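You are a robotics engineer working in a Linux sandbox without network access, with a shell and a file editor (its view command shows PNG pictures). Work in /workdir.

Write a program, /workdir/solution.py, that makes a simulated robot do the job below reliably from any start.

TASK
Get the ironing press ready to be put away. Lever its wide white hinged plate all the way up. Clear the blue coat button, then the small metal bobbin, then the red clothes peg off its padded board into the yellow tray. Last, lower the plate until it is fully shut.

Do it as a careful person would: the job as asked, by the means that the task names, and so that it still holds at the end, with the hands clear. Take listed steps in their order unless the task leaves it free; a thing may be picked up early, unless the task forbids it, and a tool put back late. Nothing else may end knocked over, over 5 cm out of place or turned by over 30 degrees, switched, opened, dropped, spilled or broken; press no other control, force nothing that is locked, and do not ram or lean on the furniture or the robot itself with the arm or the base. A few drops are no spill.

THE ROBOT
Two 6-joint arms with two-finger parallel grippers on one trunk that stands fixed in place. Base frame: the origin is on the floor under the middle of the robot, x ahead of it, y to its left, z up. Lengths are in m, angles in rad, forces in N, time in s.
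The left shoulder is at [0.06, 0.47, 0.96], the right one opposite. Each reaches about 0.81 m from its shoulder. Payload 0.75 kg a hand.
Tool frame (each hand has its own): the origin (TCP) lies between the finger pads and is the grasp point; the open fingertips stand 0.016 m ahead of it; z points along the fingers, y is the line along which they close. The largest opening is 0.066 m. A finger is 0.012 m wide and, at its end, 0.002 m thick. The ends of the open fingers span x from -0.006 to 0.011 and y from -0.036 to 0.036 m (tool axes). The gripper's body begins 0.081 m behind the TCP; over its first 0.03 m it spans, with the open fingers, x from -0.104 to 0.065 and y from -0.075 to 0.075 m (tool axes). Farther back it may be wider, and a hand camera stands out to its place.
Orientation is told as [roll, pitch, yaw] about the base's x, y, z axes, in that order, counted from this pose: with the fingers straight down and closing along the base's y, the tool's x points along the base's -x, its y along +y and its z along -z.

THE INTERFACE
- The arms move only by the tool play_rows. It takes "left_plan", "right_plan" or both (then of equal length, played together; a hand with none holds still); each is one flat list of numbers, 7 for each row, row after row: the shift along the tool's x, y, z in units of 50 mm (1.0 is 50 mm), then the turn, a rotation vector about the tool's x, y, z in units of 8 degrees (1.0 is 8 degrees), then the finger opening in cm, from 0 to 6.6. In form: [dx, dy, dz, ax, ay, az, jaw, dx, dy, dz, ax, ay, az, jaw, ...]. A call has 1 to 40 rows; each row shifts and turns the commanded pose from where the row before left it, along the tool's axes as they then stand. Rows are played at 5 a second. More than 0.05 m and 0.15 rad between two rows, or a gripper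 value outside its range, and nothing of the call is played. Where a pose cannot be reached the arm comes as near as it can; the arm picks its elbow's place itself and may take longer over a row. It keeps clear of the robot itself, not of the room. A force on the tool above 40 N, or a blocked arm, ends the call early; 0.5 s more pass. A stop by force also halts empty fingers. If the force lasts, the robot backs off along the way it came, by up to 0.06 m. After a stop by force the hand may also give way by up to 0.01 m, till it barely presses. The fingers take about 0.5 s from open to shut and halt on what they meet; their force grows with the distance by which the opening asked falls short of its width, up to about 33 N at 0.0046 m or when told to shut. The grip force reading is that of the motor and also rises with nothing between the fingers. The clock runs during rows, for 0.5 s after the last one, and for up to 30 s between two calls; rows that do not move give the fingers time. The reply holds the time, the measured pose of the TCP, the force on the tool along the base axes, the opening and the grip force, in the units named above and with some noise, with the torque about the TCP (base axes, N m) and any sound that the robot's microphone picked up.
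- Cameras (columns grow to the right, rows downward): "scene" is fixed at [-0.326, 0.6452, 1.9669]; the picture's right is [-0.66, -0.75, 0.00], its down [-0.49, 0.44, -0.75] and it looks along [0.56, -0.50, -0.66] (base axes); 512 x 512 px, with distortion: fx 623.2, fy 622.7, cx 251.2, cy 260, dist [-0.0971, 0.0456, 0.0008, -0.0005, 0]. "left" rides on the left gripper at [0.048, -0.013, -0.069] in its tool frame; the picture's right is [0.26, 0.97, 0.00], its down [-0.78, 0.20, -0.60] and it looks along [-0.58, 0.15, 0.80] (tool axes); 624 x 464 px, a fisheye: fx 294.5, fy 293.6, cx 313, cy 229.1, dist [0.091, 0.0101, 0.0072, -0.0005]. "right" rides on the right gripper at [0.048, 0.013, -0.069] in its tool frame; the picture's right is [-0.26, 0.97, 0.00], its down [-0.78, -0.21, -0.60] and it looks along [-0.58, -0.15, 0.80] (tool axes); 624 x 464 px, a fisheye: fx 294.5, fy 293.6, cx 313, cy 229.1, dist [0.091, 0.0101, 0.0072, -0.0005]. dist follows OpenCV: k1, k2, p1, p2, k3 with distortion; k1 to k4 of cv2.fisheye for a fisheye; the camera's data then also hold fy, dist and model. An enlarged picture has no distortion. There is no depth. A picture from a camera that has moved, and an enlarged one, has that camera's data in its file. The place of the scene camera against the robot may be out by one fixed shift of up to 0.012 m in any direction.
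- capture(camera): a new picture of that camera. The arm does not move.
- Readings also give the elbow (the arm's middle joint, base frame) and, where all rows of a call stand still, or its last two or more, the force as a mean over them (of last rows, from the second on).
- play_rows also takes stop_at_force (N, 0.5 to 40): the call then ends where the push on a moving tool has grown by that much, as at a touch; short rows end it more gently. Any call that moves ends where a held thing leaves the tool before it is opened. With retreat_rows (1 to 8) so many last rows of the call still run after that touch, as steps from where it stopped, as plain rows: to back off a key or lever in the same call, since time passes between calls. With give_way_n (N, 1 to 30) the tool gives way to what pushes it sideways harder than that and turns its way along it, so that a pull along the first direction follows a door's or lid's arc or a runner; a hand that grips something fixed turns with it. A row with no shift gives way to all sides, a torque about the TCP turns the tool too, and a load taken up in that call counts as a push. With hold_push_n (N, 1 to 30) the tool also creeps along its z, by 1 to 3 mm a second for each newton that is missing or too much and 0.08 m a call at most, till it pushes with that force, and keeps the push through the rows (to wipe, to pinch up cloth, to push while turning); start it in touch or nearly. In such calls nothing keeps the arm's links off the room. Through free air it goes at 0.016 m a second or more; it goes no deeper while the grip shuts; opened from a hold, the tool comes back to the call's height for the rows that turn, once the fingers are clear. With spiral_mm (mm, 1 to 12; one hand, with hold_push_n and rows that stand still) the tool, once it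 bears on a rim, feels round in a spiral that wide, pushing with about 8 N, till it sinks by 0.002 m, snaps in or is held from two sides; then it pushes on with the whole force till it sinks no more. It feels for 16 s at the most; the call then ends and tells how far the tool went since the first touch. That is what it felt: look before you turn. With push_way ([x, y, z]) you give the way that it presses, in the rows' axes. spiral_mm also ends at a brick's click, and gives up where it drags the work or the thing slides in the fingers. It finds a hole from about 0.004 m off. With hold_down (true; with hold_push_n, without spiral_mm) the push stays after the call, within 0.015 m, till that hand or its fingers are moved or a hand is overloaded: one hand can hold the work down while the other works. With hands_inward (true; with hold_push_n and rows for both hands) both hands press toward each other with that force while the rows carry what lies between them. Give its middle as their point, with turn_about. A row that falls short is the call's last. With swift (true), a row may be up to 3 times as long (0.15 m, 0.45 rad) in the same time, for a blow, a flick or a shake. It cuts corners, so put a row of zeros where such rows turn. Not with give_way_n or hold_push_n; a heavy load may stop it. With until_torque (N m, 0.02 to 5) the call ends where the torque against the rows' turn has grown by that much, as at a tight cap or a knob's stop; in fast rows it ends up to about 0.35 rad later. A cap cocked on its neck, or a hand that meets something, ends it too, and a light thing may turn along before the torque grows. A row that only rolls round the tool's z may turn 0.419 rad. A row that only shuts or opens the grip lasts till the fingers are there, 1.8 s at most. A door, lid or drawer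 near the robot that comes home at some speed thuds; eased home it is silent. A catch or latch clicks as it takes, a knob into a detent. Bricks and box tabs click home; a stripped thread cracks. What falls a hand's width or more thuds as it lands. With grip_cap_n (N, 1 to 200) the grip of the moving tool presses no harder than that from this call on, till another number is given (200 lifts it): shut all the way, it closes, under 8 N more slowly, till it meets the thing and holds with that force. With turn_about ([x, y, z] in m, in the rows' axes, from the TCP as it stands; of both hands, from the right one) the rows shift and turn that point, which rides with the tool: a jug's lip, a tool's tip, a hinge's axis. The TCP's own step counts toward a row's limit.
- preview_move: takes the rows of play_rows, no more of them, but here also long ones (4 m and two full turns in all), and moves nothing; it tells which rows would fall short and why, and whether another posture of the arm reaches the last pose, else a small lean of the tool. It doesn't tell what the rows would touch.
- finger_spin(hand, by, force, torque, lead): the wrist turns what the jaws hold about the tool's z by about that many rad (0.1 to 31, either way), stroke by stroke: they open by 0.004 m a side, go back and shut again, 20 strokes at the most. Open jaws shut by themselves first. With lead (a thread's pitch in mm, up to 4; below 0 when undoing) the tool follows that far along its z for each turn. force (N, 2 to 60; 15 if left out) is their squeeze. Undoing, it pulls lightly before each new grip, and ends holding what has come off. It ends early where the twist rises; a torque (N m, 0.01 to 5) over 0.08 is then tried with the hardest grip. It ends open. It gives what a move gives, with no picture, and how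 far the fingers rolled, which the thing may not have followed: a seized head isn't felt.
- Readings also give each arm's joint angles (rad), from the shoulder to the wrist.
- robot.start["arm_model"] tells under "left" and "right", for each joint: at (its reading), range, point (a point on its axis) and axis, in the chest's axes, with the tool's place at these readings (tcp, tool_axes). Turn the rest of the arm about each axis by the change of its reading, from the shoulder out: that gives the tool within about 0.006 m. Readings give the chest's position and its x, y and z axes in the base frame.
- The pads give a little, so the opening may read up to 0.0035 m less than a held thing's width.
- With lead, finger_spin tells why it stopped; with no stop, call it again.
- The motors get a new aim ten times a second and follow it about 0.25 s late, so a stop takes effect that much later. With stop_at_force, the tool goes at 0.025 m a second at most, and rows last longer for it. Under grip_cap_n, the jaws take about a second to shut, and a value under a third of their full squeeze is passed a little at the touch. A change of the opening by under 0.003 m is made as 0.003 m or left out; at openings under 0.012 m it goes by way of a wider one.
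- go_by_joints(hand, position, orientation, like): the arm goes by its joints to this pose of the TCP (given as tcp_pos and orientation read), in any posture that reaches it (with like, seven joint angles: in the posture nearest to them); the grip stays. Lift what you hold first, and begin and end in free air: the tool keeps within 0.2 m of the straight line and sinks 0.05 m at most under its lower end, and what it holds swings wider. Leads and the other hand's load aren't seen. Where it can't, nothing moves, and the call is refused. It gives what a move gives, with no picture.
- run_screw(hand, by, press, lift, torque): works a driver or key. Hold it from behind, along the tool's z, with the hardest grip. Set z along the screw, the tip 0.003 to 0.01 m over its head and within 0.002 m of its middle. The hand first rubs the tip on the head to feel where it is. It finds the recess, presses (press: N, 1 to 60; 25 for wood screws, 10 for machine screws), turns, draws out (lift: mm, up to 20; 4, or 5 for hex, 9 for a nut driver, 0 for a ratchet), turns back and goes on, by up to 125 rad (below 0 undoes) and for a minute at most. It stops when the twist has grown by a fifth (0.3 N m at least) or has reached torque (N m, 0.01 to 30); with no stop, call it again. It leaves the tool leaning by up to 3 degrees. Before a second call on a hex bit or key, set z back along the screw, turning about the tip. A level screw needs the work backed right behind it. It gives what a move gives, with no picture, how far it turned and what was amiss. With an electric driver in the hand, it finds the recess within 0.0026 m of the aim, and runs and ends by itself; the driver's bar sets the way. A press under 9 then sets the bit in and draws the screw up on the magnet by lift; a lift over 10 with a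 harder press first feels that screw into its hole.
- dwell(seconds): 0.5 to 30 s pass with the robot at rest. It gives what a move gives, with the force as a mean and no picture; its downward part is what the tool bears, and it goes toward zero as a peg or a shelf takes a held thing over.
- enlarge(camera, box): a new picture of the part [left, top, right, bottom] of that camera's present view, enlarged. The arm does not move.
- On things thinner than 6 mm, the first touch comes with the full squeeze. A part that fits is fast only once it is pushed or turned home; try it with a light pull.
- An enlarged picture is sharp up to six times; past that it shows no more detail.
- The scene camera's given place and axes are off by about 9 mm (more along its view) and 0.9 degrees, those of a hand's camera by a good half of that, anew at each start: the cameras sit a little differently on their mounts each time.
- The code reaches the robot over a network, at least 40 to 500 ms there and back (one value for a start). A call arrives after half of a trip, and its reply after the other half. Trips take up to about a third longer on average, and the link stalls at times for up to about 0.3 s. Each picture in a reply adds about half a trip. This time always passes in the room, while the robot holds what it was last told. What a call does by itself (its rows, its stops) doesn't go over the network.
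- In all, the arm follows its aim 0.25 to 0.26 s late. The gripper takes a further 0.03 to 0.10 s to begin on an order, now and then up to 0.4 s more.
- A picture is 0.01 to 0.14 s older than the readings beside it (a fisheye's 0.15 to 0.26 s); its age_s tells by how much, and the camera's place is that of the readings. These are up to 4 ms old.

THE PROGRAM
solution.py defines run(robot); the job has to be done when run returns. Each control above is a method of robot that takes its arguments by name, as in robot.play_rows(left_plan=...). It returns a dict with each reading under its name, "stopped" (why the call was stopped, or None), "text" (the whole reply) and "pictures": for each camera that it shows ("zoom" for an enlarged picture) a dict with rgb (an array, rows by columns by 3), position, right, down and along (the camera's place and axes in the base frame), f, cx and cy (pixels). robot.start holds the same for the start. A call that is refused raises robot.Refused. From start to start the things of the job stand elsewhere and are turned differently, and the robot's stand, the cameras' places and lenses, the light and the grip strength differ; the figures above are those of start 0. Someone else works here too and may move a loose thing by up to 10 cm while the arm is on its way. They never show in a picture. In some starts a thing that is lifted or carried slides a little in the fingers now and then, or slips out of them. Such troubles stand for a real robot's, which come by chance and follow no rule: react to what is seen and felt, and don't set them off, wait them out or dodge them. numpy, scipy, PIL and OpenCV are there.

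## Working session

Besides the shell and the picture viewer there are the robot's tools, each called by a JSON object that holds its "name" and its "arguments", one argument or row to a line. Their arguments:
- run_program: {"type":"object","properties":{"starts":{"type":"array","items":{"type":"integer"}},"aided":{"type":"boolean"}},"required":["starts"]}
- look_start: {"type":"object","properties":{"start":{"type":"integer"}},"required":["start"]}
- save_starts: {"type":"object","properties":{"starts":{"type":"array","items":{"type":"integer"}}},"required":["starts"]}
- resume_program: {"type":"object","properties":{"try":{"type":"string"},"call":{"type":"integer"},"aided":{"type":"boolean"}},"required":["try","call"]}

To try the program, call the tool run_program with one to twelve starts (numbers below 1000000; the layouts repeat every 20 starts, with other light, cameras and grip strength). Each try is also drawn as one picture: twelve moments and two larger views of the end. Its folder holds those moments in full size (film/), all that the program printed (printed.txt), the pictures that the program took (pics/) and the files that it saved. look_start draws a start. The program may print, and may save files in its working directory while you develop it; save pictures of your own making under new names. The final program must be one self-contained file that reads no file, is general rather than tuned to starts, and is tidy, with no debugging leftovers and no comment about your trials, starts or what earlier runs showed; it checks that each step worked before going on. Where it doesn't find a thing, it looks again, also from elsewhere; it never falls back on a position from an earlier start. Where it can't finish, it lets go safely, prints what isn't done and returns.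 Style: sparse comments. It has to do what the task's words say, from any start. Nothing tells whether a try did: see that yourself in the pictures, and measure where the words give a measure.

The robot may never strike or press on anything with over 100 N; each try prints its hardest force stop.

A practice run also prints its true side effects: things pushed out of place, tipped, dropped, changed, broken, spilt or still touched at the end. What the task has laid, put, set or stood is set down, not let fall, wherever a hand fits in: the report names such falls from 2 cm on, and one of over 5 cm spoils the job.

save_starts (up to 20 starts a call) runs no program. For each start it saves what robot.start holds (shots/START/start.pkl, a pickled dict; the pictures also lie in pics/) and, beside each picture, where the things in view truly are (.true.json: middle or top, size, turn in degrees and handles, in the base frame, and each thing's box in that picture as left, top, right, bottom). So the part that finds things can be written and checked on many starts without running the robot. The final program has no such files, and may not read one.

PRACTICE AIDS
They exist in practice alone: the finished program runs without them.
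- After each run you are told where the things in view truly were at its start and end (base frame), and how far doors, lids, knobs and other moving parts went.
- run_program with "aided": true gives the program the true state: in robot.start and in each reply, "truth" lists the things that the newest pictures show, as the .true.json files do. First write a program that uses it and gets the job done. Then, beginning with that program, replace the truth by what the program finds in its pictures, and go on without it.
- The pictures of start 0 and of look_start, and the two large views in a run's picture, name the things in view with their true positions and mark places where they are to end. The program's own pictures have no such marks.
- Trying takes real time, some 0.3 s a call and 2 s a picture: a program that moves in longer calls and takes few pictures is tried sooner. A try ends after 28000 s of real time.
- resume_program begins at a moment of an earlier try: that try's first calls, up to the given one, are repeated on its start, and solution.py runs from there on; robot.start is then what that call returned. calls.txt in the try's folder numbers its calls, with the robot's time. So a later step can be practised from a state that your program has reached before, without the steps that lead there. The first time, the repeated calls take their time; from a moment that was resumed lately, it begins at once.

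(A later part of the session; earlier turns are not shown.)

View /workdir/pics/v.png

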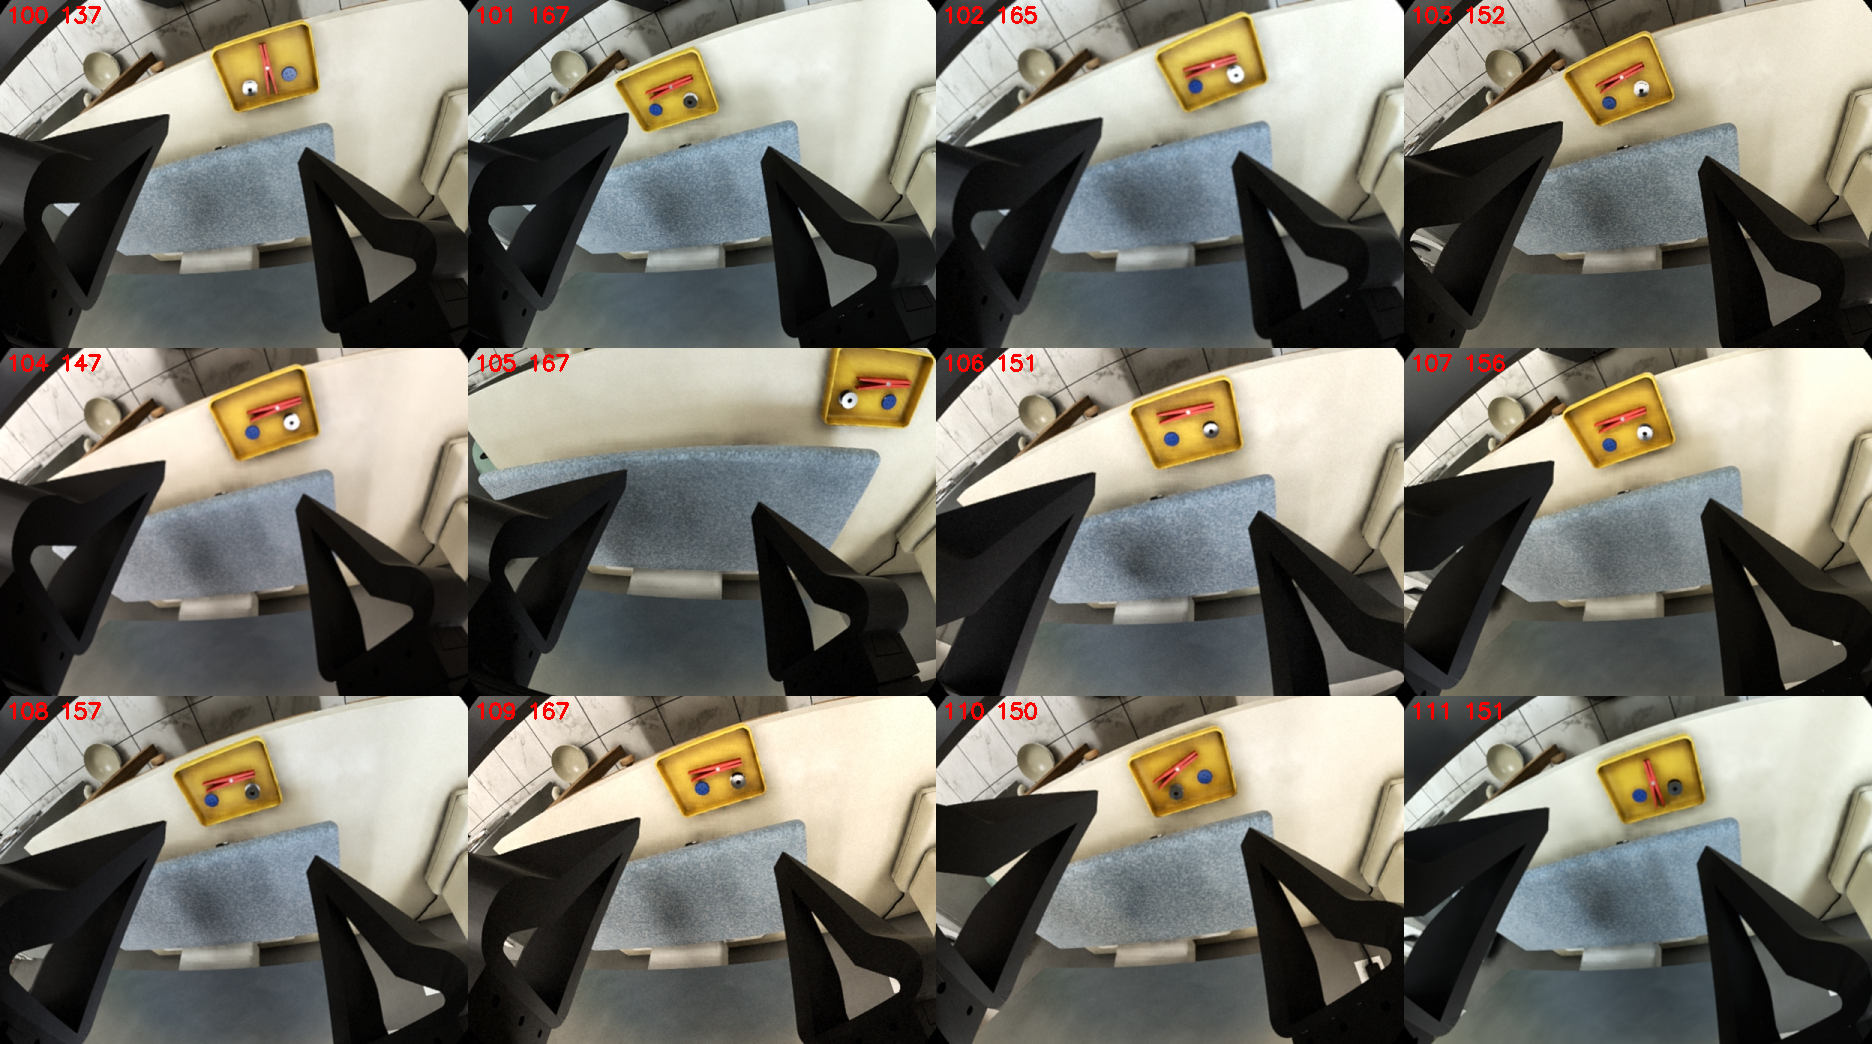

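View /workdir/runs/049_start101/film.png

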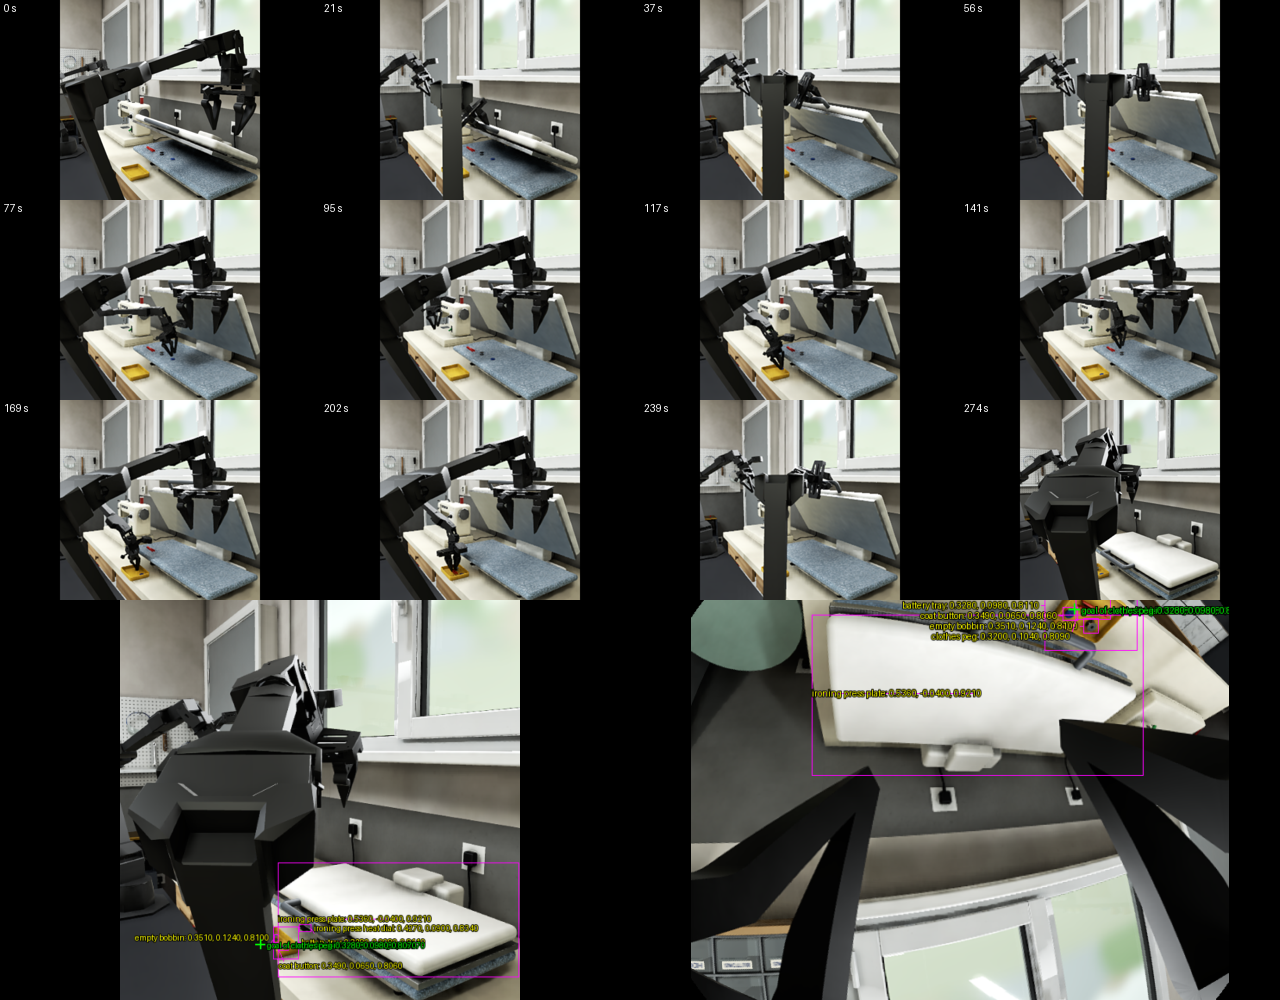

